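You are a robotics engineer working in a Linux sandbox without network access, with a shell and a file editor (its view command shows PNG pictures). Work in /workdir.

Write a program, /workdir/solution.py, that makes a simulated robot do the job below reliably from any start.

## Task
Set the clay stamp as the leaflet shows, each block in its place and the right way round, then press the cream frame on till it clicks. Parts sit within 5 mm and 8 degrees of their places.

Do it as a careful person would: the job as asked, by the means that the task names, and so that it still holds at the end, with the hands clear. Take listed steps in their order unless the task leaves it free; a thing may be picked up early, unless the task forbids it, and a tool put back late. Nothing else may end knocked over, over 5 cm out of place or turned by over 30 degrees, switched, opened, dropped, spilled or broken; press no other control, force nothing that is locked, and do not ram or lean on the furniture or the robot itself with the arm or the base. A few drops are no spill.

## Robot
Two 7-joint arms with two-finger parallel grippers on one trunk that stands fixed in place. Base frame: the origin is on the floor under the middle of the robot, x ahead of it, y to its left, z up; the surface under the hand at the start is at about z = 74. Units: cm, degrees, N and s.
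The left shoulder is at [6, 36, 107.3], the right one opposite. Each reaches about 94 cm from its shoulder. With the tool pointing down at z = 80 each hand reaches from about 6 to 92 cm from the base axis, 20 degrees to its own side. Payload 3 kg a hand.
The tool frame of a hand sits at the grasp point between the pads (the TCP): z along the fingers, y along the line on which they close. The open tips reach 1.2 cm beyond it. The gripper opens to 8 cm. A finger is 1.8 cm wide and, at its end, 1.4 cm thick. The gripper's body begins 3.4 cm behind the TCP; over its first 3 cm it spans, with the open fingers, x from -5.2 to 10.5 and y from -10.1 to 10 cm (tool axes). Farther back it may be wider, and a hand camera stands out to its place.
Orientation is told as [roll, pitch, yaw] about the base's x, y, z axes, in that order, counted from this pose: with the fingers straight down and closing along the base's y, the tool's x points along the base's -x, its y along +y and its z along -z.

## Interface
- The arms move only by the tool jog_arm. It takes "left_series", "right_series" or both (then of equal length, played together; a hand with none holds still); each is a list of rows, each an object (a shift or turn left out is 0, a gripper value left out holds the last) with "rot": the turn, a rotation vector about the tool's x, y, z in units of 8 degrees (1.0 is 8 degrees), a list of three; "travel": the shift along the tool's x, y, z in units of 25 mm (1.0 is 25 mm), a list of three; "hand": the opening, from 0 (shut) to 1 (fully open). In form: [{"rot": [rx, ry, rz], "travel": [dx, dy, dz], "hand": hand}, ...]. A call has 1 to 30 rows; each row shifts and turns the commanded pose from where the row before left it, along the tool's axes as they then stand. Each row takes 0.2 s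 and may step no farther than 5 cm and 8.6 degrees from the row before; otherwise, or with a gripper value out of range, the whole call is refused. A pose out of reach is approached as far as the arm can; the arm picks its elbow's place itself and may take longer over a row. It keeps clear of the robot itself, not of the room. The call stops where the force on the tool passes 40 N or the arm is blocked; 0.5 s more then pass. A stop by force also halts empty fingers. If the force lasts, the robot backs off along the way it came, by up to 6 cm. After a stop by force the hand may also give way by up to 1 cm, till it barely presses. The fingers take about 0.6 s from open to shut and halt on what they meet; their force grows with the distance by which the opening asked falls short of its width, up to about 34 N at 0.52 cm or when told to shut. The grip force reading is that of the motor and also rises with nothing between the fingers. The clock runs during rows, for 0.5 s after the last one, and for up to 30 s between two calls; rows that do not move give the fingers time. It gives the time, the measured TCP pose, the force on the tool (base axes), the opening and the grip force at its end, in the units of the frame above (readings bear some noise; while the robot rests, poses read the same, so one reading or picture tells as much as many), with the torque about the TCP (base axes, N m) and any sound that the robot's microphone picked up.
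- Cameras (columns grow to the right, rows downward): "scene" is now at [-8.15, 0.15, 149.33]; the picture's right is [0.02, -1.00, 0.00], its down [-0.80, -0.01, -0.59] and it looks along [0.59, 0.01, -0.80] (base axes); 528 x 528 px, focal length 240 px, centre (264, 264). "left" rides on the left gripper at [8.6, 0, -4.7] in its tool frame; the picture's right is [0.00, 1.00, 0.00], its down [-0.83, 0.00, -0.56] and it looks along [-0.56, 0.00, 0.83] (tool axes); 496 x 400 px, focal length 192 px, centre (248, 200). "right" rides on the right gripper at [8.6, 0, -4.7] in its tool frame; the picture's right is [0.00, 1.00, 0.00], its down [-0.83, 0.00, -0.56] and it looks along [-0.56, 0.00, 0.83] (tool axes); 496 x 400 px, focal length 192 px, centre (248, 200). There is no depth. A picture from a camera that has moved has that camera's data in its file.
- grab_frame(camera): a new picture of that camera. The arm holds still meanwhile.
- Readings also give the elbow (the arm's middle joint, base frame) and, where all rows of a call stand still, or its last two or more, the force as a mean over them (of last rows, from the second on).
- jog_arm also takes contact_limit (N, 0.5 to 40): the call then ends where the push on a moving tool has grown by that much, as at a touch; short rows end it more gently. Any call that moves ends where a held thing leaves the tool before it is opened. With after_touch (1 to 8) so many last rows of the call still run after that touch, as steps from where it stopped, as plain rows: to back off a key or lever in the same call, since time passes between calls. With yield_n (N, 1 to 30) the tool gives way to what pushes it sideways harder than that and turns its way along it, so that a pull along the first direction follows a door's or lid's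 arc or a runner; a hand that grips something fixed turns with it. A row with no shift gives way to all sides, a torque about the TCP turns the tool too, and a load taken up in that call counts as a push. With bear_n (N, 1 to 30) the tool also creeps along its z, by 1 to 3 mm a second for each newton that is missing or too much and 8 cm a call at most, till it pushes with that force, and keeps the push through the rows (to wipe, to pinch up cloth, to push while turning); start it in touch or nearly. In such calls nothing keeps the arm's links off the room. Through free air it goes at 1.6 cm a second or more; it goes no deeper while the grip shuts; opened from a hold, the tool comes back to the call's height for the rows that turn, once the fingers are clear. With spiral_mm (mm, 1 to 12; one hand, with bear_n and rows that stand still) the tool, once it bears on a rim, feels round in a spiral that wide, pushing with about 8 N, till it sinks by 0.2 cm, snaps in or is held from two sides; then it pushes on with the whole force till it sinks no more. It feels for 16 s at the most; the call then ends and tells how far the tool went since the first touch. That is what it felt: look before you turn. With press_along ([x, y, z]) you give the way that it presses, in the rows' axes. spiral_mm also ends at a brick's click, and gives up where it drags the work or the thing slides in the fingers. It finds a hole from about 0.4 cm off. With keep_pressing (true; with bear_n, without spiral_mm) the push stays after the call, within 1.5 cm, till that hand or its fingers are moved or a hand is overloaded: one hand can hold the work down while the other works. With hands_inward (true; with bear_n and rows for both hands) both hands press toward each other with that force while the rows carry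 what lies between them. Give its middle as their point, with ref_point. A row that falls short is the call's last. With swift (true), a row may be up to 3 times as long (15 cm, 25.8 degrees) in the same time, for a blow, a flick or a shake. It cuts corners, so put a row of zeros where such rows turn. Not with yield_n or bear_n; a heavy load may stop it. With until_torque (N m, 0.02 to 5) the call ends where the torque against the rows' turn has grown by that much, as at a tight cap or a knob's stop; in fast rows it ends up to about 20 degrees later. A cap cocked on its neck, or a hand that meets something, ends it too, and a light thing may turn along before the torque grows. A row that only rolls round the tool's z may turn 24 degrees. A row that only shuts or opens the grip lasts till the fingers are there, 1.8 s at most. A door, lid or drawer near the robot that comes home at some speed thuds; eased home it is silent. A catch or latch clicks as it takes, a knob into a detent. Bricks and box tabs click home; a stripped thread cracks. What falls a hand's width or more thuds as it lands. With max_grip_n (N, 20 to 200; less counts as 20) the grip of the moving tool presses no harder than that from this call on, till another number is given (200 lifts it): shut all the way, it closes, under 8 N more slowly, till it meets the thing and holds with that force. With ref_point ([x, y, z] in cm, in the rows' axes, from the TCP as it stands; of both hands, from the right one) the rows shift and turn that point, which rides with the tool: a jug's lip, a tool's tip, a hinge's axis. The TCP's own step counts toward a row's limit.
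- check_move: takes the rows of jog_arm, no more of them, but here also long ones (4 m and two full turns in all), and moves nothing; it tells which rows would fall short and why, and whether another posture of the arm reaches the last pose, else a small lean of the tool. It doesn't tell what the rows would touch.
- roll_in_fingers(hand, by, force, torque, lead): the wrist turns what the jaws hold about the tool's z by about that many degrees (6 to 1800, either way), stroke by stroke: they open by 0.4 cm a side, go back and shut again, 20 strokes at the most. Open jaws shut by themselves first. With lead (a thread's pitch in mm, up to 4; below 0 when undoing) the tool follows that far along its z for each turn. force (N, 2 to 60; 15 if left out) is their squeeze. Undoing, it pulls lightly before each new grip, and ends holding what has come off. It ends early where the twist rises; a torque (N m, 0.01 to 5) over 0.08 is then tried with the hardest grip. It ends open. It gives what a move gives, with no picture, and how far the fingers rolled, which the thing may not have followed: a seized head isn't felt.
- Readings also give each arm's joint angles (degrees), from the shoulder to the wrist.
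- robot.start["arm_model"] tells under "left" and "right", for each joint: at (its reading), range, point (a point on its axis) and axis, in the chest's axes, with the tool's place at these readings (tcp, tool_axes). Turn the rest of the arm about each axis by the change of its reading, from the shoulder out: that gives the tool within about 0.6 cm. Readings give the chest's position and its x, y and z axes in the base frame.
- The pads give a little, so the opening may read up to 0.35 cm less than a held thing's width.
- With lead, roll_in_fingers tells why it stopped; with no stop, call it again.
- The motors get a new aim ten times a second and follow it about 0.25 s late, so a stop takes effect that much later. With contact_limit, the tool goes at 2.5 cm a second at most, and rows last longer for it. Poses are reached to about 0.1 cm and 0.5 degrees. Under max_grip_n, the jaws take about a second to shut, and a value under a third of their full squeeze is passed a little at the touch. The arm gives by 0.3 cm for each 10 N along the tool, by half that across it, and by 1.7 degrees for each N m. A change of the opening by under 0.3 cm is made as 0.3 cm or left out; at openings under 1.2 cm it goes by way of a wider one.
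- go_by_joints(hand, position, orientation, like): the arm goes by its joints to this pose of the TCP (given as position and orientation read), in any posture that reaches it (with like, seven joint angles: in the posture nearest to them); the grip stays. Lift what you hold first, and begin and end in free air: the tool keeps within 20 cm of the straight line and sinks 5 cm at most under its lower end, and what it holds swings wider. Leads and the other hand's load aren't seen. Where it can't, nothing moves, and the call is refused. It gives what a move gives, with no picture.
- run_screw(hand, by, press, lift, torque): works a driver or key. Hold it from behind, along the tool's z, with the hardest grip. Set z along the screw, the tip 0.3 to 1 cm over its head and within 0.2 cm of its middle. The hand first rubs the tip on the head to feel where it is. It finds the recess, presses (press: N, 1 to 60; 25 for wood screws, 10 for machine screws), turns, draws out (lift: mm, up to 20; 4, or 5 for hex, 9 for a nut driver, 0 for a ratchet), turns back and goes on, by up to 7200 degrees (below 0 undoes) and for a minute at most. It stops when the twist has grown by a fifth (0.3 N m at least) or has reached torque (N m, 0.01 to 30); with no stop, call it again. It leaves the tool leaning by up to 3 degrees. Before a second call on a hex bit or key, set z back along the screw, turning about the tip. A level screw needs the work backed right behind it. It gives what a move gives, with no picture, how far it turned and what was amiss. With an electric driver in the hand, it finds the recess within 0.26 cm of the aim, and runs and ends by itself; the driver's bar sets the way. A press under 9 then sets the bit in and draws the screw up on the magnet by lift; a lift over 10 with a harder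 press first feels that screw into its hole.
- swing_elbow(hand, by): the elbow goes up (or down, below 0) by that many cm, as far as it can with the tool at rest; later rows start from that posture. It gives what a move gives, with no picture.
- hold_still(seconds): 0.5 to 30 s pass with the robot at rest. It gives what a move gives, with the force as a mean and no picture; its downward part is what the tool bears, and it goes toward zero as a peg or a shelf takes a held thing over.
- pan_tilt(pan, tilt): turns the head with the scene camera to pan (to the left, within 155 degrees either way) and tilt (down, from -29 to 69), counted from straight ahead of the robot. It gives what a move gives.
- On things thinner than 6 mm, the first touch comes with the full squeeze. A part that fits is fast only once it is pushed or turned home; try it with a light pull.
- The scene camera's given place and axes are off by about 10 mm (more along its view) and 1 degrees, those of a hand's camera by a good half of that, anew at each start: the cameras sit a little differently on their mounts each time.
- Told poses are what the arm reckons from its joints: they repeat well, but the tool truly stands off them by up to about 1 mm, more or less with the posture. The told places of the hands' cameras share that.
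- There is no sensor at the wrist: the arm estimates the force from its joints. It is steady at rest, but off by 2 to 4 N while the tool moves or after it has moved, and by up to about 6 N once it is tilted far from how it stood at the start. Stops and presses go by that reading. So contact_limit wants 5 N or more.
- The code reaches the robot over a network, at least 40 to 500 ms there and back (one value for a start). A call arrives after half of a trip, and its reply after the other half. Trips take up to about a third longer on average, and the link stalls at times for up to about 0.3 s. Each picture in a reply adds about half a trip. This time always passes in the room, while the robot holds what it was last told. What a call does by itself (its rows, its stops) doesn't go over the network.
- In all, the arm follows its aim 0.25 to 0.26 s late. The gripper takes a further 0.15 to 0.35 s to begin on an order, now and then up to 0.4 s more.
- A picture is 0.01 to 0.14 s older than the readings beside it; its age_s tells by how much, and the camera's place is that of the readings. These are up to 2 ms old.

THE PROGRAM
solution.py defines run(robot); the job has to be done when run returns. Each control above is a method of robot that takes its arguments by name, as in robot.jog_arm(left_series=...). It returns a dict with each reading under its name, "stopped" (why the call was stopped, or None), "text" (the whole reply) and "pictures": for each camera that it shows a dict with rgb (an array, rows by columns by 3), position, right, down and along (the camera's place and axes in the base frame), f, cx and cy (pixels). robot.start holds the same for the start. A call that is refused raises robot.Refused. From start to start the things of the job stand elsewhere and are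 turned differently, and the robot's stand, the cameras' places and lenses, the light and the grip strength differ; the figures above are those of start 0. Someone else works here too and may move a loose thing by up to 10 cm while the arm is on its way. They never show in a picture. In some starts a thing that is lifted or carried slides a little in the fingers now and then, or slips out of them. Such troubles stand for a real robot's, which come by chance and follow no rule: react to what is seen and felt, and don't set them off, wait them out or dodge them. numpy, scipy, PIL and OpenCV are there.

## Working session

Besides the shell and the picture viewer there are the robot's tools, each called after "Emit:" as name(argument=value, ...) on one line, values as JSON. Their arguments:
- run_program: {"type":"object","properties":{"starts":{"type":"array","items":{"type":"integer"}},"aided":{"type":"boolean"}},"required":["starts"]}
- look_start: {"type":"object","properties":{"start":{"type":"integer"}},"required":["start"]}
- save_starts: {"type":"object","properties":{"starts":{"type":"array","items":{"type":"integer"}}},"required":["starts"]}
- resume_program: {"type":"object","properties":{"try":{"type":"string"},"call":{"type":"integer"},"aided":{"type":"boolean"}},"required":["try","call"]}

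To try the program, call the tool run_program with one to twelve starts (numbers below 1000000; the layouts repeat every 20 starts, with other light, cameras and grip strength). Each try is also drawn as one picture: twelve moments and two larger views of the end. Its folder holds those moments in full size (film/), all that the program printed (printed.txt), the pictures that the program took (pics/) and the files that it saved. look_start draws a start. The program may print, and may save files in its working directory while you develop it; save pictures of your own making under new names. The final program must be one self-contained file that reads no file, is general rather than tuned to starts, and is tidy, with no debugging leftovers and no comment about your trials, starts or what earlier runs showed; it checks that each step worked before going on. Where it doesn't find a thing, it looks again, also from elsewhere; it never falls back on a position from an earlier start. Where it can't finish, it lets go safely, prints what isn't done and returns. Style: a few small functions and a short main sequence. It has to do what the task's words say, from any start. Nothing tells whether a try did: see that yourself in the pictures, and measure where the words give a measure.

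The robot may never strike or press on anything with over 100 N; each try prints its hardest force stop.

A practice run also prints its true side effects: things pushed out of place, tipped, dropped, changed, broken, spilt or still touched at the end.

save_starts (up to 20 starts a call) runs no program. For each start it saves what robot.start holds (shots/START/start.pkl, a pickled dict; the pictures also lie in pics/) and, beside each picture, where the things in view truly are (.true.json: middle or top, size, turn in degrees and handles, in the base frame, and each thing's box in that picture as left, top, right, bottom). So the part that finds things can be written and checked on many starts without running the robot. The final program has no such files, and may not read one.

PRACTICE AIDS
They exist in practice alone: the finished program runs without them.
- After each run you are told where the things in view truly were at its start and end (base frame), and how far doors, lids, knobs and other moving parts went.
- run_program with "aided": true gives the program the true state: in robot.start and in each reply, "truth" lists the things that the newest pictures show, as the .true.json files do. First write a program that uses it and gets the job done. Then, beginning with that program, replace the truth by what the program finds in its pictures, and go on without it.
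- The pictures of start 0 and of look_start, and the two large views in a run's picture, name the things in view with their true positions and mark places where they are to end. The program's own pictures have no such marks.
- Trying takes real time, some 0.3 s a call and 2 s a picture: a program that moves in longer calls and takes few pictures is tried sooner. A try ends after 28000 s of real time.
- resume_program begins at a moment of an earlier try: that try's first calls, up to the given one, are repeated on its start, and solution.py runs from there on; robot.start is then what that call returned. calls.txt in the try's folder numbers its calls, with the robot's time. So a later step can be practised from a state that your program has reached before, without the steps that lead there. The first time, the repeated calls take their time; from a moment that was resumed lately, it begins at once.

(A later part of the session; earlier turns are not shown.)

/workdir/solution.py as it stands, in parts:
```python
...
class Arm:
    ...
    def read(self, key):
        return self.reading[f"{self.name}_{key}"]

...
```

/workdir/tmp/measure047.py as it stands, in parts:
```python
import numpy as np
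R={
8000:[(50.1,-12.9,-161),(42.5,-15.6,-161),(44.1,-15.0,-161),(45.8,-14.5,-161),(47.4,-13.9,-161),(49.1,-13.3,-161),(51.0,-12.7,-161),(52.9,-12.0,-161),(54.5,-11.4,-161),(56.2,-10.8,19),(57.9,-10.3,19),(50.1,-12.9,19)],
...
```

View /workdir/tmp/last047.png

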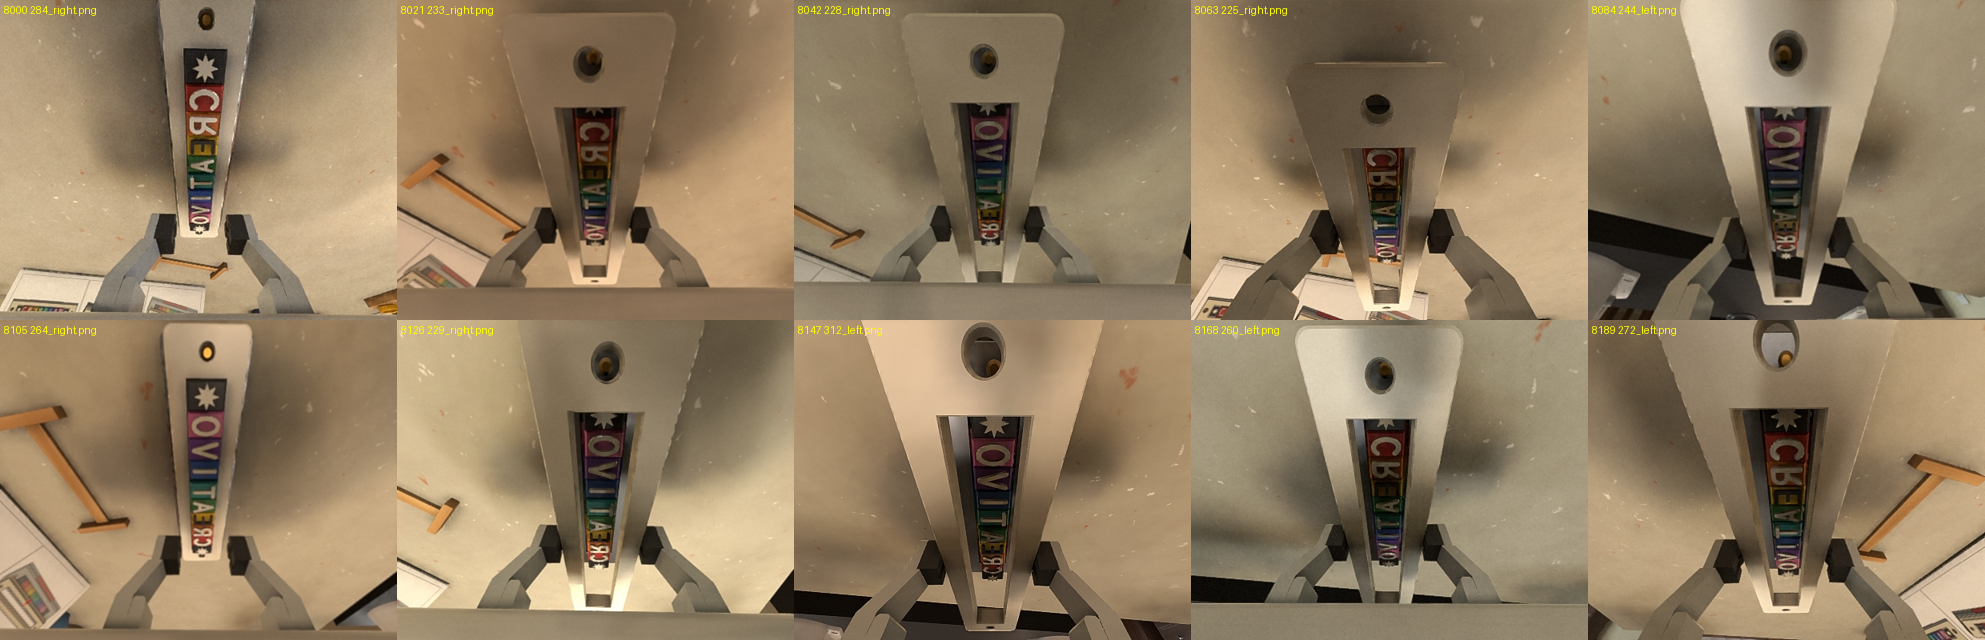

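View /workdir/tmp/slip047.png

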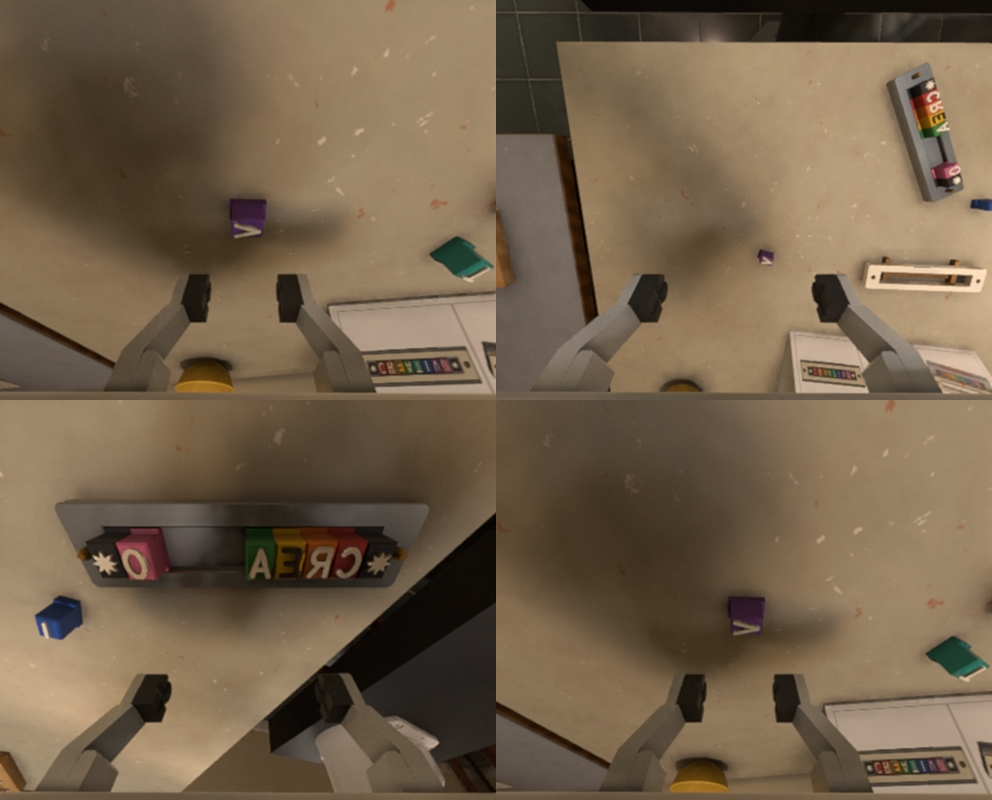

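Emit:
run_program(starts=[8210,8231,8252,8273,8294,8315,8336,8357,8378,8399], aided=false)

```text
start 8210: the program ran to its end; ended at 379 s after 205 calls; force stops 1, the hardest at 40 N; side effects: none; picture: runs/048_start8210/film.png
truly, at the start (base frame, cm): steel stamp bed middle [68.8, -6.6, 75.6], turned 101.0 degrees; star block middle [78.0, 10.3, 75.6], turned 123.0 degrees; letter block middle [55.9, -32.6, 75.6], turned 124.0 degrees; letter block middle [62.8, 21.3, 75.6], turned 119.0 degrees; letter block middle [75.1, -24.5, 75.6], turned -112.0 degrees; letter block middle [76.4, 20.5, 75.6], turned -64.0 degrees; letter block middle [60.0, -20.6, 75.6], turned -82.0 degrees; letter block middle [60.1, 2.0, 75.6], turned -105.0 degrees; letter block middle [81.8, -22.2, 75.6], turned -138.0 degrees; letter block middle [51.9, 21.6, 75.6], turned -45.0 degrees; star block middle [76.1, -33.5, 75.6], turned -54.0 degrees; keeper frame middle [80.4, -5.9, 75.8], turned 84.0 degrees; small clay petal middle [77.8, 62.8, 77.5], turned -90.0 degrees; frame rest middle [83.0, -6.0, 74.6], turned -90.0 degrees; clay candle seat middle [84.7, 60.2, 76.1], turned -90.0 degrees
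truly, at the end (base frame, cm): steel stamp bed middle [68.8, -6.6, 75.6], turned 101.0 degrees; star block middle [67.3, 1.4, 76.8], turned 101.0 degrees; letter block middle [67.6, -0.3, 76.8], turned 101.0 degrees; letter block middle [67.9, -2.1, 76.8], turned 101.0 degrees; letter block middle [68.3, -3.8, 76.8], turned 101.0 degrees; letter block middle [68.6, -5.5, 76.8], turned 101.0 degrees; letter block middle [69.0, -7.4, 76.8], turned 101.0 degrees; letter block middle [69.3, -9.4, 76.8], turned -79.0 degrees; letter block middle [69.7, -11.1, 76.8], turned 101.0 degrees; letter block middle [70.0, -12.8, 76.8], turned -79.0 degrees; star block middle [70.3, -14.6, 76.8], turned 101.0 degrees; keeper frame middle [68.8, -6.6, 76.7], turned 101.0 degrees

start 8231: the program ran to its end; ended at 371 s after 195 calls; force stops 0; side effects: none; picture: runs/048_start8231/film.png
truly, at the start (base frame, cm): steel stamp bed middle [38.4, -11.9, 75.6], turned -114.0 degrees; star block middle [68.4, 12.6, 75.6], turned 4.0 degrees; letter block middle [67.6, -42.2, 75.6], turned 174.0 degrees; letter block middle [49.2, 20.3, 75.6], turned -164.0 degrees; letter block middle [54.4, -39.9, 75.6], turned -7.0 degrees; letter block middle [65.2, 18.3, 75.6], turned 6.0 degrees; letter block middle [55.8, -30.5, 75.6], turned 112.0 degrees; letter block middle [52.2, 14.8, 75.6], turned -56.0 degrees; letter block middle [53.5, -21.0, 75.6], turned -155.0 degrees; letter block middle [58.8, 32.9, 75.6], turned -6.0 degrees; star block middle [49.7, -26.6, 75.6], turned -112.0 degrees; keeper frame middle [62.9, -9.3, 75.3], turned 104.0 degrees; frame rest middle [59.2, -9.4, 74.6], turned -68.0 degrees; stamp leaflet middle [91.1, -4.0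, 87.3], turned -86.0 degrees
truly, at the end (base frame, cm): steel stamp bed middle [38.4, -11.9, 75.6], turned -114.0 degrees; star block middle [35.0, -19.3, 76.8], turned -114.0 degrees; letter block middle [35.8, -17.7, 76.8], turned -114.0 degrees; letter block middle [36.5, -16.1, 76.8], turned -114.0 degrees; letter block middle [37.2, -14.5, 76.8], turned -114.0 degrees; letter block middle [37.9, -12.9, 76.8], turned -114.0 degrees; letter block middle [38.8, -11.1, 76.8], turned -115.0 degrees; letter block middle [39.6, -9.4, 76.8], turned -114.0 degrees; letter block middle [40.3, -7.7, 76.8], turned -114.0 degrees; letter block middle [41.0, -6.1, 76.8], turned -114.0 degrees; star block middle [41.7, -4.5, 76.8], turned -114.0 degrees; keeper frame middle [38.4, -11.9, 76.7], turned 66.0 degrees; small clay petal middle [62.8, 57.8, 77.5], turned -90.0 degrees; small clay petal middle [62.8, 66.0, 77.5], turned -90.0 degrees; small petal drying board middle [66.4, 65.2, 75.0], turned -90.0 degrees

start 8252: the program ran to its end; ended at 353 s after 199 calls; force stops 0; side effects: none; picture: runs/048_start8252/film.png
truly, at the start (base frame, cm): steel stamp bed middle [61.4, -10.2, 75.6], turned 12.0 degrees; star block middle [81.4, 12.8, 75.6], turned -80.0 degrees; letter block middle [58.3, -37.2, 75.6], turned -127.0 degrees; letter block middle [55.3, 9.5, 75.6], turned 49.0 degrees; letter block middle [71.8, -25.1, 75.6], turned 63.0 degrees; letter block middle [74.8, 11.9, 75.6], turned -65.0 degrees; letter block middle [65.8, -20.2, 75.6], turned -76.0 degrees; letter block middle [69.1, 3.7, 75.6], turned -21.0 degrees; letter block middle [72.8, -30.9, 75.6], turned -44.0 degrees; letter block middle [66.9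, 18.8, 75.6], turned -41.0 degrees; star block middle [64.3, -35.8, 75.6], turned -140.0 degrees; keeper frame middle [82.6, -6.7, 75.8], turned -91.0 degrees; frame rest middle [82.6, -6.7, 74.6], turned -91.0 degrees
truly, at the end (base frame, cm): steel stamp bed middle [61.4, -10.2, 75.6], turned 12.0 degrees; star block middle [69.4, -8.5, 76.8], turned 12.0 degrees; letter block middle [67.7, -8.9, 76.8], turned 12.0 degrees; letter block middle [66.0, -9.2, 76.8], turned 12.0 degrees; letter block middle [64.2, -9.6, 76.8], turned 12.0 degrees; letter block middle [62.5, -10.0, 76.8], turned 12.0 degrees; letter block middle [60.5, -10.4, 76.8], turned 12.0 degrees; letter block middle [58.7, -10.8, 76.8], turned 12.0 degrees; letter block middle [56.9, -11.1, 76.8], turned 12.0 degrees; letter block middle [55.2, -11.5, 76.8], turned 12.0 degrees; star block middle [53.5, -11.9, 76.8], turned -168.0 degrees; keeper frame middle [61.4, -10.2, 76.7], turned 12.0 degrees

start 8273: the program ran to its end; ended at 393 s after 211 calls; force stops 0; side effects: none; picture: runs/048_start8273/film.png
truly, at the start (base frame, cm): steel stamp bed middle [51.5, 1.7, 75.6], turned 101.0 degrees; star block middle [64.4, 18.0, 75.6], turned -28.0 degrees; letter block middle [45.8, -34.9, 75.6], turned -23.0 degrees; letter block middle [43.4, 14.2, 75.6], turned 8.0 degrees; letter block middle [63.2, -30.7, 75.6], turned 40.0 degrees; letter block middle [60.3, 31.5, 75.6], turned -97.0 degrees; letter block middle [42.4, -7.8, 75.6], turned -55.0 degrees; letter block middle [61.1, 25.1, 75.6], turned 151.0 degrees; letter block middle [53.8, -28.9, 75.6], turned 15.0 degrees; letter block middle [43.9, 35.3, 75.6], turned -140.0 degrees; star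 block middle [48.1, -28.2, 75.6], turned -90.0 degrees; keeper frame middle [66.5, 1.7, 75.8], turned -111.0 degrees; frame rest middle [66.5, 1.7, 74.6], turned -111.0 degrees; stamp leaflet middle [89.6, -11.7, 87.3], turned -80.0 degrees
truly, at the end (base frame, cm): steel stamp bed middle [51.5, 1.7, 75.6], turned 101.0 degrees; star block middle [50.0, 9.7, 76.8], turned -79.0 degrees; letter block middle [50.3, 8.0, 76.8], turned 101.0 degrees; letter block middle [50.6, 6.3, 76.8], turned 101.0 degrees; letter block middle [51.0, 4.5, 76.8], turned 101.0 degrees; letter block middle [51.3, 2.8, 76.8], turned 101.0 degrees; letter block middle [51.7, 0.9, 76.8], turned 102.0 degrees; letter block middle [52.1, -1.0, 76.8], turned 101.0 degrees; letter block middle [52.4, -2.8, 76.8], turned 101.0 degrees; letter block middle [52.8, -4.5, 76.8], turned 101.0 degrees; star block middle [53.1, -6.2, 76.8], turned -79.0 degrees; keeper frame middle [51.5, 1.7, 76.7], turned -79.0 degrees; spacer tube middle [51.5, -80.8, 81.5], turned -90.0 degrees

start 8294: the program ran to its end; ended at 375 s after 188 calls; force stops 0; side effects: none; picture: runs/048_start8294/film.png
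truly, at the start (base frame, cm): steel stamp bed middle [50.7, -4.7, 75.6], turned 128.0 degrees; star block middle [56.4, 16.7, 75.6], turned 159.0 degrees; letter block middle [64.5, -42.5, 75.6], turned -129.0 degrees; letter block middle [60.0, 10.7, 75.6], turned -3.0 degrees; letter block middle [61.2, -32.8, 75.6], turned -171.0 degrees; letter block middle [60.5, 23.9, 75.6], turned 68.0 degrees; letter block middle [51.4, -24.0, 75.6], turned 4.0 degrees; letter block middle [46.7, 10.4, 75.6], turned -35.0 degrees; letter block middle [69.4, -24.2, 75.6], turned -157.0 degrees; letter block middle [48.4, 33.5, 75.6], turned 50.0 degrees; star block middle [60.9, -27.6, 75.6], turned -120.0 degrees; keeper frame middle [68.9, -2.9, 75.8], turned -102.0 degrees; frame rest middle [68.9, -2.9, 74.6], turned -102.0 degrees; bud vase middle [94.5, 34.0, 80.0], turned -90.0 degrees
truly, at the end (base frame, cm): steel stamp bed middle [50.7, -4.7, 75.6], turned 128.0 degrees; star block middle [45.7, 1.7, 76.8], turned 128.0 degrees; letter block middle [46.8, 0.3, 76.8], turned 128.0 degrees; letter block middle [47.9, -1.0, 76.8], turned 128.0 degrees; letter block middle [49.0, -2.4, 76.8], turned 128.0 degrees; letter block middle [50.1, -3.8, 76.8], turned 128.0 degrees; letter block middle [51.3, -5.3, 76.8], turned 128.0 degrees; letter block middle [52.5, -6.9, 76.8], turned -52.0 degrees; letter block middle [53.6, -8.3, 76.8], turned 129.0 degrees; letter block middle [54.7, -9.7, 76.8], turned -52.0 degrees; star block middle [55.8, -11.1, 76.8], turned -52.0 degrees; keeper frame middle [50.7, -4.7, 76.7], turned -52.0 degrees; small clay petal middle [62.8, 62.8, 77.5], turned -90.0 degrees

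start 8315: the program ran to its end; ended at 376 s after 186 calls; force stops 0; side effects: none; picture: runs/048_start8315/film.png
truly, at the start (base frame, cm): steel stamp bed middle [45.5, 0.6, 75.6], turned 15.0 degrees; star block middle [68.4, 22.3, 75.6], turned -61.0 degrees; letter block middle [54.7, -18.4, 75.6], turned 107.0 degrees; letter block middle [72.1, 11.9, 75.6], turned -15.0 degrees; letter block middle [66.5, -31.9, 75.6], turned -96.0 degrees; letter block middle [75.8, 22.2, 75.6], turned -2.0 degrees; letter block middle [60.6, -8.4, 75.6], turned -129.0 degrees; letter block middle [61.9, 15.7, 75.6], turned 27.0 degrees; letter block middle [60.8, -22.7, 75.6], turned -7.0 degrees; letter block middle [49.6, 27.1, 75.6], turned 32.0 degrees; star block middle [61.0, -27.6, 75.6], turned -132.0 degrees; keeper frame middle [70.3, -3.1, 75.8], turned 101.0 degrees; frame rest middle [73.0, -1.0, 74.6], turned -90.0 degrees
truly, at the end (base frame, cm): steel stamp bed middle [45.5, 0.6, 75.6], turned 15.0 degrees; star block middle [53.3, 2.7, 76.8], turned -165.0 degrees; letter block middle [51.6, 2.2, 76.8], turned 15.0 degrees; letter block middle [49.9, 1.8, 76.8], turned 15.0 degrees; letter block middle [48.2, 1.3, 76.8], turned 15.0 degrees; letter block middle [46.5, 0.8, 76.8], turned 15.0 degrees; letter block middle [44.8, 0.4, 76.8], turned 15.0 degrees; letter block middle [42.8, -0.1, 76.8], turned 15.0 degrees; letter block middle [41.1, -0.6, 76.8], turned 15.0 degrees; letter block middle [39.4, -1.0, 76.8], turned 15.0 degrees; star block middle [37.7, -1.5, 76.8], turned 15.0 degrees; keeper frame middle [45.5, 0.6, 76.7], turned -165.0 degrees

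start 8336: the program ran to its end; ended at 486 s after 228 calls; force stops 0; side effects: none; picture: runs/048_start8336/film.png
truly, at the start (base frame, cm): steel stamp bed middle [55.8, -4.8, 75.6], turned 161.0 degrees; star block middle [68.1, 15.5, 75.6], turned -154.0 degrees; letter block middle [42.1, -35.4, 75.6], turned 163.0 degrees; letter block middle [66.6, 5.4, 75.6], turned 60.0 degrees; letter block middle [81.1, -30.3, 75.6], turned 143.0 degrees; letter block middle [62.7, 19.7, 75.6], turned 65.0 degrees; letter block middle [59.2, -20.1, 75.6], turned -117.0 degrees; letter block middle [61.6, 9.4, 75.6], turned 23.0 degrees; letter block middle [75.4, -28.5, 75.6], turned 141.0 degrees; letter block middle [56.5, 24.2, 75.6], turned 21.0 degrees; star block middle [47.6, -22.3, 75.6], turned -78.0 degrees; keeper frame middle [73.0, -6.0, 75.8], turned -90.0 degrees; frame rest middle [73.0, -6.0, 74.6], turned -90.0 degrees
truly, at the end (base frame, cm): steel stamp bed middle [55.8, -4.8, 75.6], turned 161.0 degrees; star block middle [48.3, -2.3, 76.8], turned -18.0 degrees; letter block middle [49.9, -2.8, 76.8], turned 162.0 degrees; letter block middle [51.6, -3.3, 76.8], turned 162.0 degrees; letter block middle [53.3, -3.9, 76.8], turned 162.0 degrees; letter block middle [54.9, -4.5, 76.8], turned 162.0 degrees; letter block middle [56.6, -5.1, 76.8], turned 162.0 degrees; letter block middle [58.6, -5.7, 76.8], turned -18.0 degrees; letter block middle [60.2, -6.2, 76.8], turned 161.0 degrees; letter block middle [61.9, -6.8, 76.8], turned -19.0 degrees; star block middle [63.6, -7.3, 76.8], turned -19.0 degrees; keeper frame middle [55.8, -4.8, 76.7], turned 162.0 degrees
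Looking afresh: the star block is not where it was

start 8357: the program ran to its end; ended at 401 s after 185 calls; force stops 0; side effects: none; picture: runs/048_start8357/film.png
truly, at the start (base frame, cm): steel stamp bed middle [47.8, 7.8, 75.6], turned -60.0 degrees; star block middle [70.6, 19.7, 75.6], turned -79.0 degrees; letter block middle [41.8, -17.7, 75.6], turned 92.0 degrees; letter block middle [51.9, 29.1, 75.6], turned -39.0 degrees; letter block middle [72.8, -16.0, 75.6], turned -51.0 degrees; letter block middle [64.0, 34.1, 75.6], turned 104.0 degrees; letter block middle [55.5, -7.8, 75.6], turned -55.0 degrees; letter block middle [60.3, 24.3, 75.6], turned 159.0 degrees; letter block middle [55.3, -15.1, 75.6], turned 175.0 degrees; letter block middle [38.8, 32.1, 75.6], turned -60.0 degrees; star block middle [44.9, -21.7, 75.6], turned -173.0 degrees; keeper frame middle [64.9, 3.9, 75.6], turned -77.0 degrees; frame rest middle [67.9, 7.3, 74.6], turned -73.0 degrees
truly, at the end (base frame, cm): steel stamp bed middle [47.8, 7.8, 75.6], turned -60.0 degrees; star block middle [51.9, 0.7, 76.8], turned -59.0 degrees; letter block middle [51.0, 2.2, 76.8], turned -59.0 degrees; letter block middle [50.1, 3.8, 76.8], turned -59.0 degrees; letter block middle [49.2, 5.3, 76.8], turned -59.0 degrees; letter block middle [48.3, 6.8, 76.8], turned -59.0 degrees; letter block middle [47.4, 8.4, 76.8], turned -60.0 degrees; letter block middle [46.3, 10.2, 76.8], turned 120.0 degrees; letter block middle [45.4, 11.7, 76.8], turned -60.0 degrees; letter block middle [44.5, 13.3, 76.8], turned -60.0 degrees; star block middle [43.6, 14.8, 76.8], turned -60.0 degrees; keeper frame middle [47.8, 7.8, 76.7], turned -59.0 degrees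; spacer tube middle [51.5, -75.8, 81.5], turned -90.0 degrees; spacer tube middle [61.5, -75.8, 81.5], turned -90.0 degrees

start 8378: the program ran to its end; ended at 383 s after 198 calls; force stops 0; side effects: none; picture: runs/048_start8378/film.png
truly, at the start (base frame, cm): steel stamp bed middle [57.4, -16.5, 75.6], turned 174.0 degrees; star block middle [71.1, 13.5, 75.6], turned 6.0 degrees; letter block middle [52.2, -34.0, 75.6], turned -73.0 degrees; letter block middle [64.0, 12.5, 75.6], turned -135.0 degrees; letter block middle [76.6, -39.3, 75.6], turned -90.0 degrees; letter block middle [59.4, 7.2, 75.6], turned 118.0 degrees; letter block middle [62.5, -27.0, 75.6], turned -65.0 degrees; letter block middle [57.0, -0.7, 75.6], turned -76.0 degrees; letter block middle [67.7, -29.6, 75.6], turned -87.0 degrees; letter block middle [63.1, 25.2, 75.6], turned -127.0 degrees; star block middle [48.7, -28.4, 75.6], turned -20.0 degrees; keeper frame middle [76.5, -4.8, 75.8], turned -82.0 degrees; frame rest middle [76.5, -4.8, 74.6], turned -82.0 degrees
truly, at the end (base frame, cm): steel stamp bed middle [57.4, -16.5, 75.6], turned 174.0 degrees; star block middle [49.3, -15.6, 76.8], turned 173.0 degrees; letter block middle [51.1, -15.7, 76.8], turned 173.0 degrees; letter block middle [52.8, -15.9, 76.8], turned 173.0 degrees; letter block middle [54.6, -16.2, 76.8], turned 173.0 degrees; letter block middle [56.3, -16.4, 76.8], turned 173.0 degrees; letter block middle [58.3, -16.6, 76.8], turned 174.0 degrees; letter block middle [60.2, -16.8, 76.8], turned -6.0 degrees; letter block middle [62.0, -17.0, 76.8], turned 174.0 degrees; letter block middle [63.7, -17.2, 76.8], turned 174.0 degrees; star block middle [65.5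, -17.4, 76.8], turned -6.0 degrees; keeper frame middle [57.4, -16.5, 76.7], turned -6.0 degrees

start 8399: the program ran to its end; ended at 354 s after 191 calls; force stops 0; side effects: none; picture: runs/048_start8399/film.png
truly, at the start (base frame, cm): steel stamp bed middle [43.5, -5.0, 75.6], turned -175.0 degrees; star block middle [74.6, 12.9, 75.6], turned -86.0 degrees; letter block middle [55.9, -38.8, 75.6], turned -122.0 degrees; letter block middle [55.8, 18.5, 75.6], turned 115.0 degrees; letter block middle [61.2, -29.3, 75.6], turned -79.0 degrees; letter block middle [67.9, 26.6, 75.6], turned 88.0 degrees; letter block middle [50.8, -15.3, 75.6], turned -77.0 degrees; letter block middle [59.9, 4.2, 75.6], turned -74.0 degrees; letter block middle [67.6, -34.3, 75.6], turned 168.0 degrees; letter block middle [46.5, 11.6, 75.6], turned -157.0 degrees; star block middle [60.7, -19.7, 75.6], turned -114.0 degrees; keeper frame middle [70.2, -6.0, 75.8], turned 82.0 degrees; frame rest middle [68.0, -6.0, 74.6], turned -90.0 degrees
truly, at the end (base frame, cm): steel stamp bed middle [43.5, -5.0, 75.6], turned -175.0 degrees; star block middle [51.7, -4.3, 76.8], turned -175.0 degrees; letter block middle [37.2, -5.5, 76.8], turned -175.0 degrees; letter block middle [38.9, -5.3, 76.8], turned -175.0 degrees; letter block middle [40.7, -5.2, 76.8], turned -175.0 degrees; letter block middle [42.4, -5.1, 76.8], turned -175.0 degrees; letter block middle [44.5, -4.9, 76.8], turned -176.0 degrees; letter block middle [46.4, -4.7, 76.8], turned 5.0 degrees; letter block middle [48.1, -4.6, 76.8], turned -175.0 degrees; letter block middle [49.9, -4.5, 76.8], turned -175.0 degrees; star block middle [35.4, -5.7, 76.8], turned -175.0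 degrees; keeper frame middle [43.5, -5.0, 76.7], turned -175.0 degrees; small clay petal middle [62.8, 62.8, 77.5], turned -90.0 degrees
```

```bash
cd /workdir && python - <<'E'
import re
src=open('tmp/measure047.py').read()
new='''R={
8210:[(68.8,-6.6,101),(67.3,1.4,101),(67.6,-.3,101),(67.9,-2.1,101),(68.3,-3.8,101),(68.6,-5.5,101),(69.0,-7.4,101),(69.3,-9.4,-79),(69.7,-11.1,101),(70.0,-12.8,-79),(70.3,-14.6,101),(68.8,-6.6,101)],
8231:[(38.4,-11.9,-114),(35.0,-19.3,-114),(35.8,-17.7,-114),(36.5,-16.1,-114),(37.2,-14.5,-114),(37.9,-12.9,-114),(38.8,-11.1,-115),(39.6,-9.4,-114),(40.3,-7.7,-114),(41.0,-6.1,-114),(41.7,-4.5,-114),(38.4,-11.9,66)],
8252:[(61.4,-10.2,12),(69.4,-8.5,12),(67.7,-8.9,12),(66.0,-9.2,12),(64.2,-9.6,12),(62.5,-10.0,12),(60.5,-10.4,12),(58.7,-10.8,12),(56.9,-11.1,12),(55.2,-11.5,12),(53.5,-11.9,-168),(61.4,-10.2,12)],
8273:[(51.5,1.7,101),(50.0,9.7,-79),(50.3,8.0,101),(50.6,6.3,101),(51.0,4.5,101),(51.3,2.8,101),(51.7,.9,102),(52.1,-1.0,101),(52.4,-2.8,101),(52.8,-4.5,101),(53.1,-6.2,-79),(51.5,1.7,-79)],
8294:[(50.7,-4.7,128),(45.7,1.7,128),(46.8,.3,128),(47.9,-1.0,128),(49.0,-2.4,128),(50.1,-3.8,128),(51.3,-5.3,128),(52.5,-6.9,-52),(53.6,-8.3,129),(54.7,-9.7,-52),(55.8,-11.1,-52),(50.7,-4.7,-52)],
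8315:[(45.5,.6,15),(53.3,2.7,-165),(51.6,2.2,15),(49.9,1.8,15),(48.2,1.3,15),(46.5,.8,15),(44.8,.4,15),(42.8,-.1,15),(41.1,-.6,15),(39.4,-1.0,15),(37.7,-1.5,15),(45.5,.6,-165)],
8336:[(55.8,-4.8,161),(48.3,-2.3,-18),(49.9,-2.8,162),(51.6,-3.3,162),(53.3,-3.9,162),(54.9,-4.5,162),(56.6,-5.1,162),(58.6,-5.7,-18),(60.2,-6.2,161),(61.9,-6.8,-19),(63.6,-7.3,-19),(55.8,-4.8,162)],
8357:[(47.8,7.8,-60),(51.9,.7,-59),(51.0,2.2,-59),(50.1,3.8,-59),(49.2,5.3,-59),(48.3,6.8,-59),(47.4,8.4,-60),(46.3,10.2,120),(45.4,11.7,-60),(44.5,13.3,-60),(43.6,14.8,-60),(47.8,7.8,-59)],
8378:[(57.4,-16.5,174),(49.3,-15.6,173),(51.1,-15.7,173),(52.8,-15.9,173),(54.6,-16.2,173),(56.3,-16.4,173),(58.3,-16.6,174),(60.2,-16.8,-6),(62.0,-17.0,174),(63.7,-17.2,174),(65.5,-17.4,-6),(57.4,-16.5,-6)],
8399:[(43.5,-5.0,-175),(35.4,-5.7,-175),(37.2,-5.5,-175),(38.9,-5.3,-175),(40.7,-5.2,-175),(42.4,-5.1,-175),(44.5,-4.9,-176),(46.4,-4.7,5),(48.1,-4.6,-175),(49.9,-4.5,-175),(51.7,-4.3,-175),(43.5,-5.0,-175)],
}
'''
exec('import numpy as np\n'+new+src[src.index('names='):])
import glob
from PIL import Image, ImageDraw
ds=sorted(glob.glob('runs/048_start*'))
W=Image.new('RGB',(5*397,2*320))
for i,d in enumerate(ds):
    p=sorted(glob.glob(d+'/pics/*.png'))[-1]
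    im=Image.open(p).convert('RGB').resize((397,320)); ImageDraw.Draw(im).text((4,4),d[-4:]+' '+p.split('/')[-1],fill='yellow')
    W.paste(im,(i%5*397,i//5*320))
W.save('tmp/last048.png')
ps=sorted(glob.glob('runs/048_start8336/pics/*_[lr]*.png'))
print(len(ps))
W=Image.new('RGB',(8*248,6*200))
for i,p in enumerate(ps[:48]):
    im=Image.open(p).convert('RGB').resize((248,200)); ImageDraw.Draw(im).text((4,4),p.split('/')[-1],fill='yellow')
    W.paste(im,(i%8*248,i//8*200))
W.save('tmp/all8336.png')
E
cmp solution.py runs/048_start8399/solution.py && cmp solution.py runs/047_start8000/solution.py && echo same; tail -12 runs/048_start8210/calls.txt; ls runs/048_start8210/film
```

```text
8210 max off mm 2.2 max deg 0.0 [ 0.04  0.11  0.09  0.14  0.22  0.08 -0.14 -0.09 -0.02 -0.04  0.  ]
8231 max off mm 2.2 max deg 1.0 [ 0.04  0.06  0.11  0.16  0.22  0.01 -0.07 -0.11 -0.06 -0.   -0.  ]
8252 max off mm 2.2 max deg 0.0 [ 0.08  0.13  0.21  0.16  0.22 -0.02 -0.07 -0.09 -0.03  0.02  0.  ]
8273 max off mm 2.2 max deg 1.0 [ 0.04  0.11  0.19  0.14  0.22  0.08 -0.06 -0.09 -0.03  0.04  0.  ]
8294 max off mm 2.0 max deg 1.0 [ 0.02  0.04  0.14  0.16  0.18  0.06 -0.14 -0.12 -0.1  -0.08  0.  ]
8315 max off mm 1.7 max deg 0.0 [-0.02  0.01  0.06  0.09  0.12  0.17 -0.09 -0.06 -0.01  0.02  0.  ]
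8336 max off mm 2.5 max deg 1.0 [-0.19 -0.07 -0.04 -0.04  0.05  0.05 -0.24 -0.12 -0.12 -0.09  0.  ]
8357 max off mm 2.3 max deg 1.0 [ 0.1   0.15  0.11  0.17  0.22  0.18 -0.13 -0.08 -0.11 -0.06  0.  ]
8378 max off mm 2.1 max deg 1.0 [ 0.05  0.05  0.14  0.12  0.2  -0.01 -0.12 -0.13 -0.04 -0.05  0.  ]
8399 max off mm 2.2 max deg 1.0 [ 0.03  0.02  0.11  0.11  0.2  -0.1  -0.22 -0.12 -0.12 -0.13 -0.  ]
50
same
194 358.1 s jog_arm
195 359.8 s jog_arm
196 361.2 s jog_arm
197 362.6 s jog_arm
198 362.6 s grab_frame
199 363.6 s jog_arm
200 367.3 s jog_arm
201 371.0 s jog_arm
202 372.8 s jog_arm
203 374.2 s jog_arm
204 375.7 s jog_arm
205 379.3 s jog_arm
00_0s.png
01_18s.png
02_57s.png
03_79s.png
04_99s.png
05_129s.png
06_155s.png
07_194s.png
08_229s.png
09_273s.png
10_337s.png
11_379s.png
```

View /workdir/tmp/last048.png

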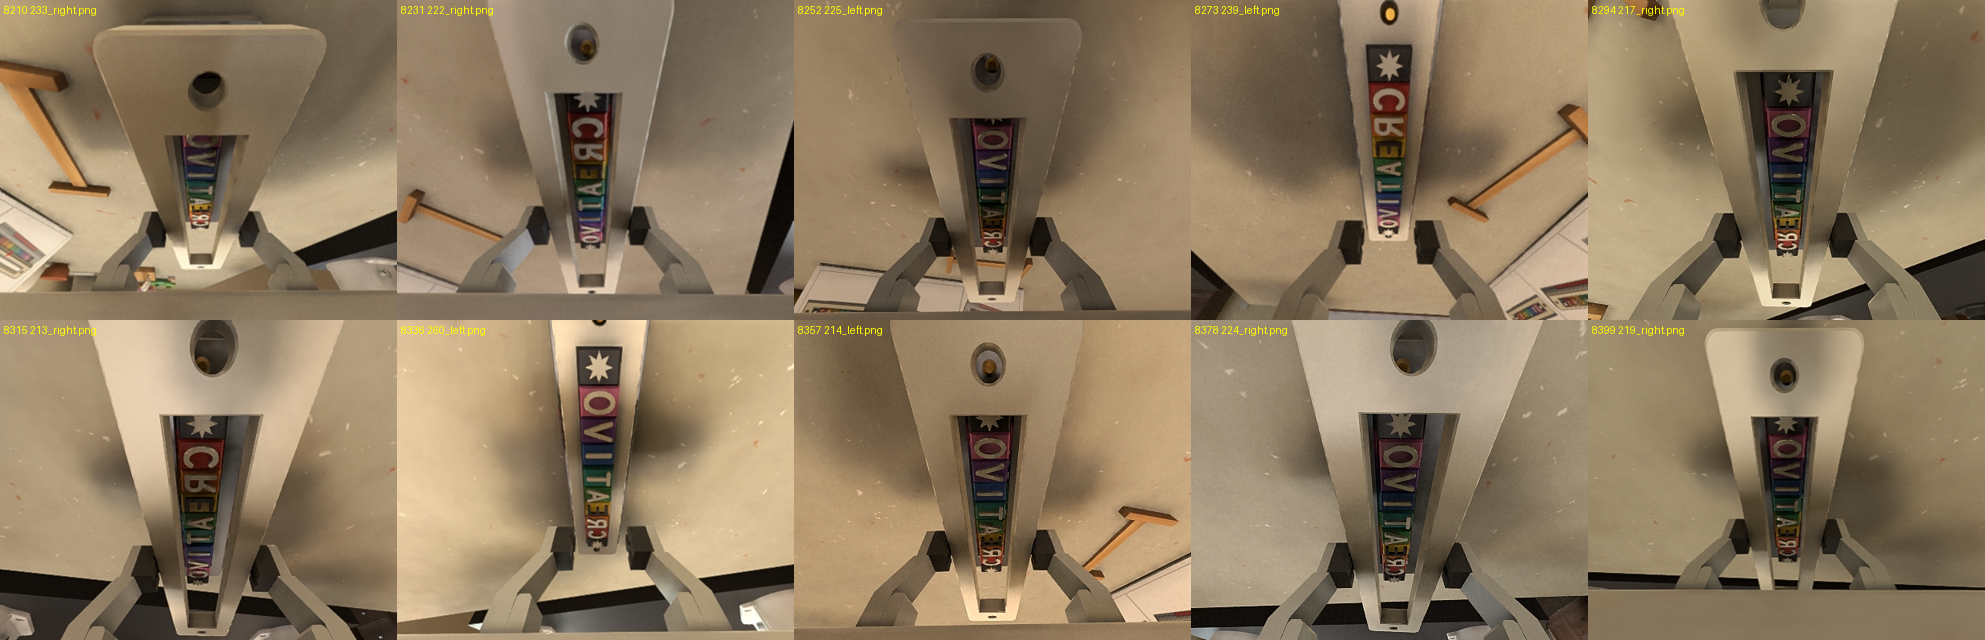

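View /workdir/tmp/all8336.png

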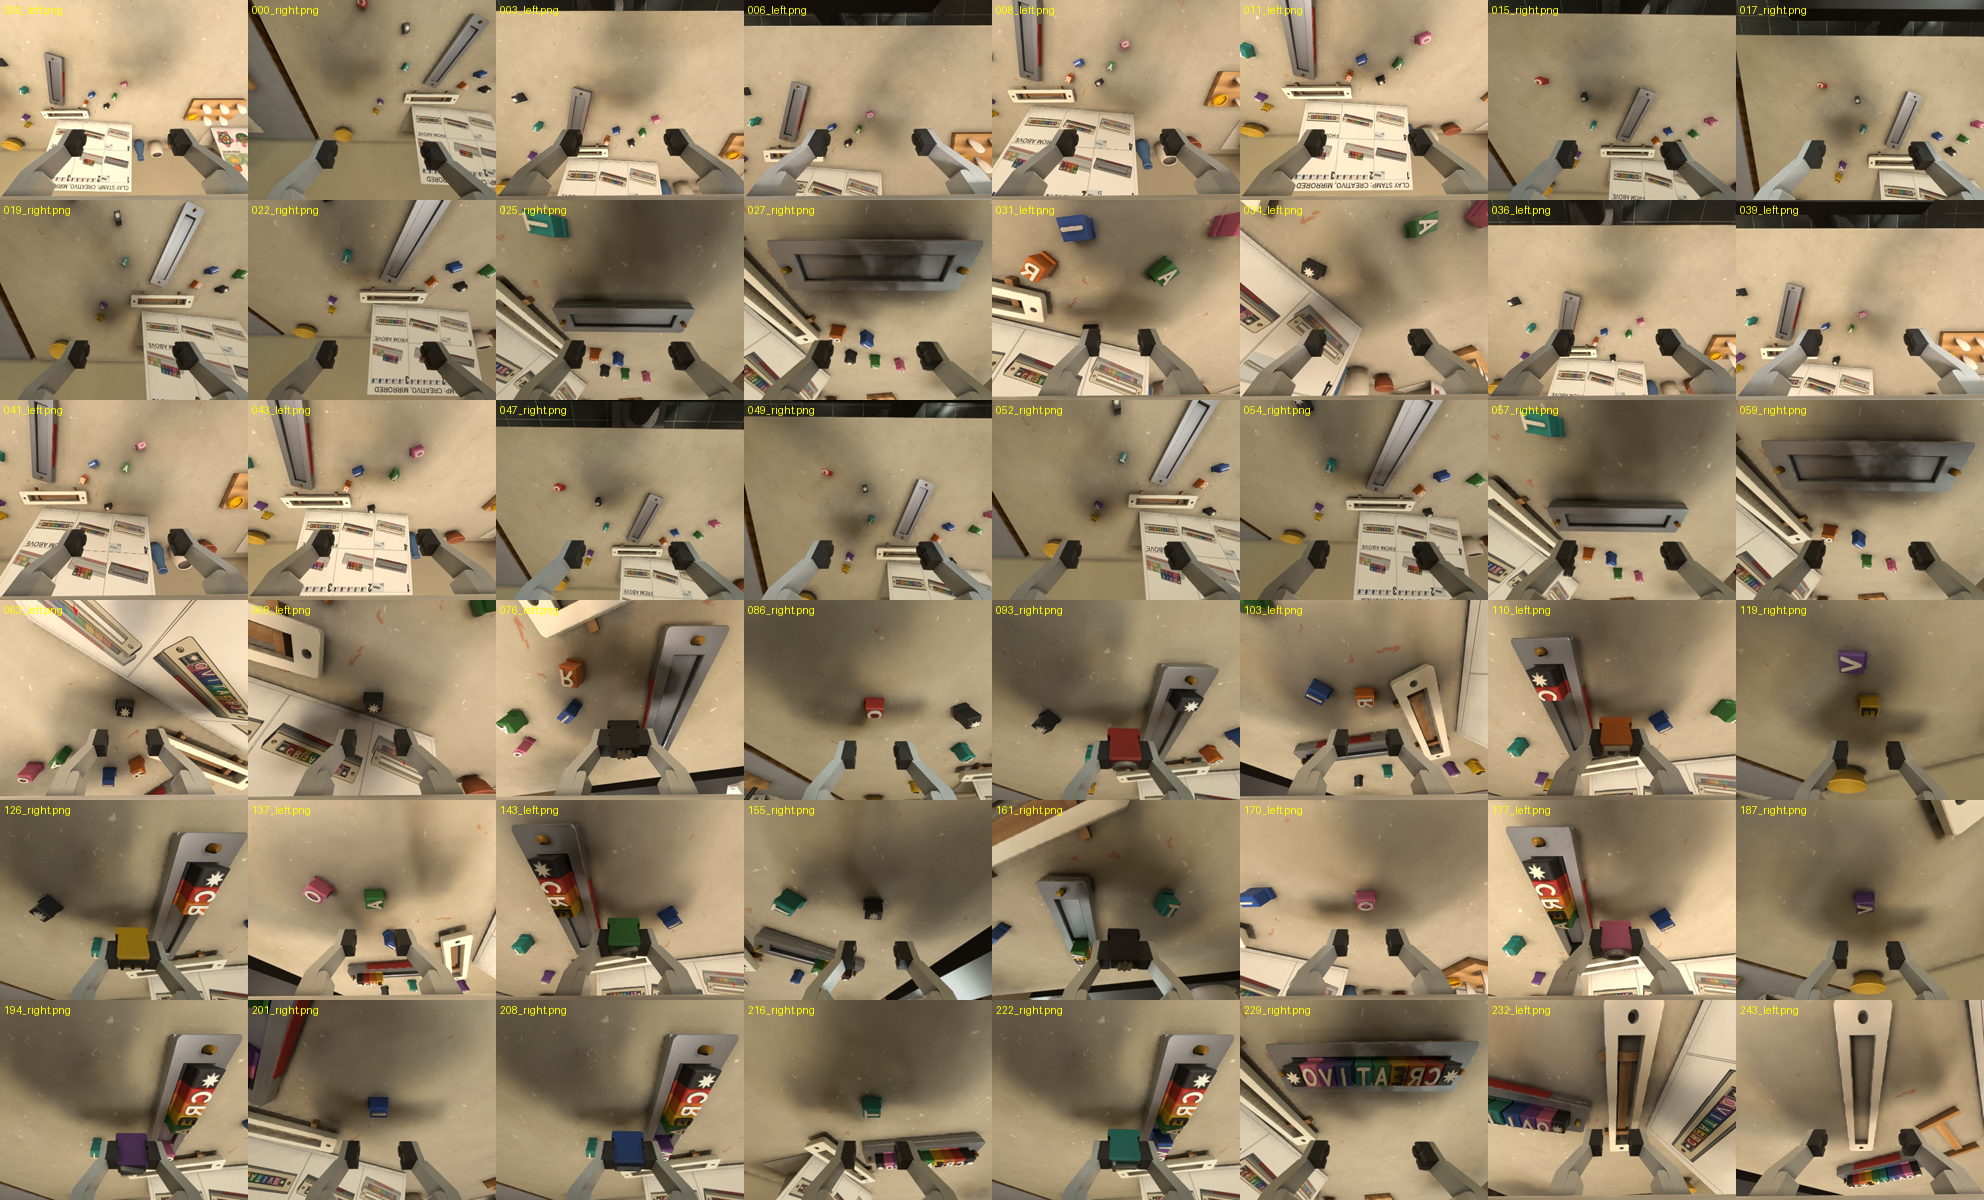

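View /workdir/runs/048_start8210/film.png

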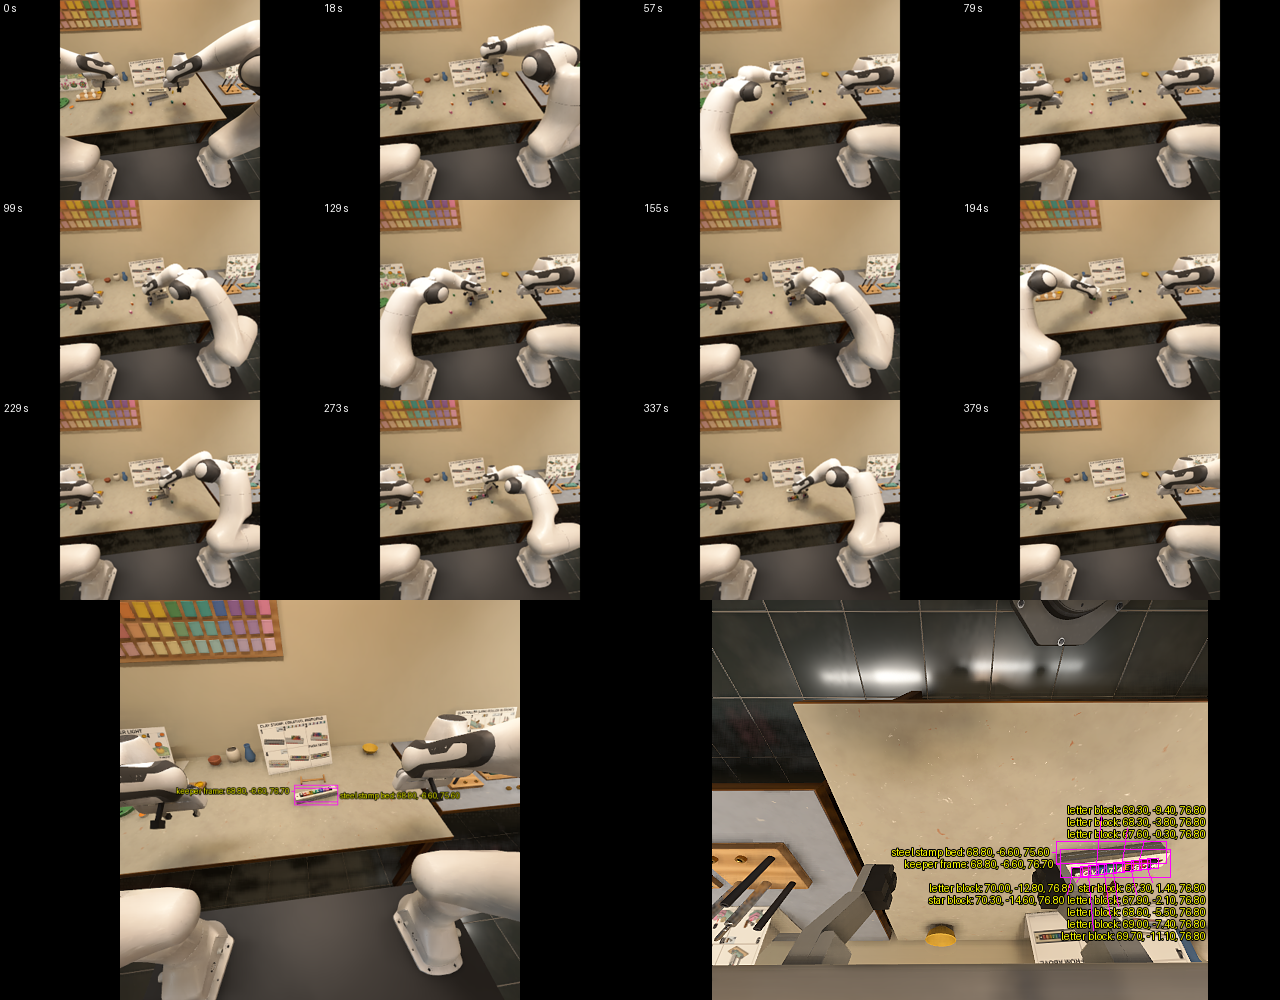

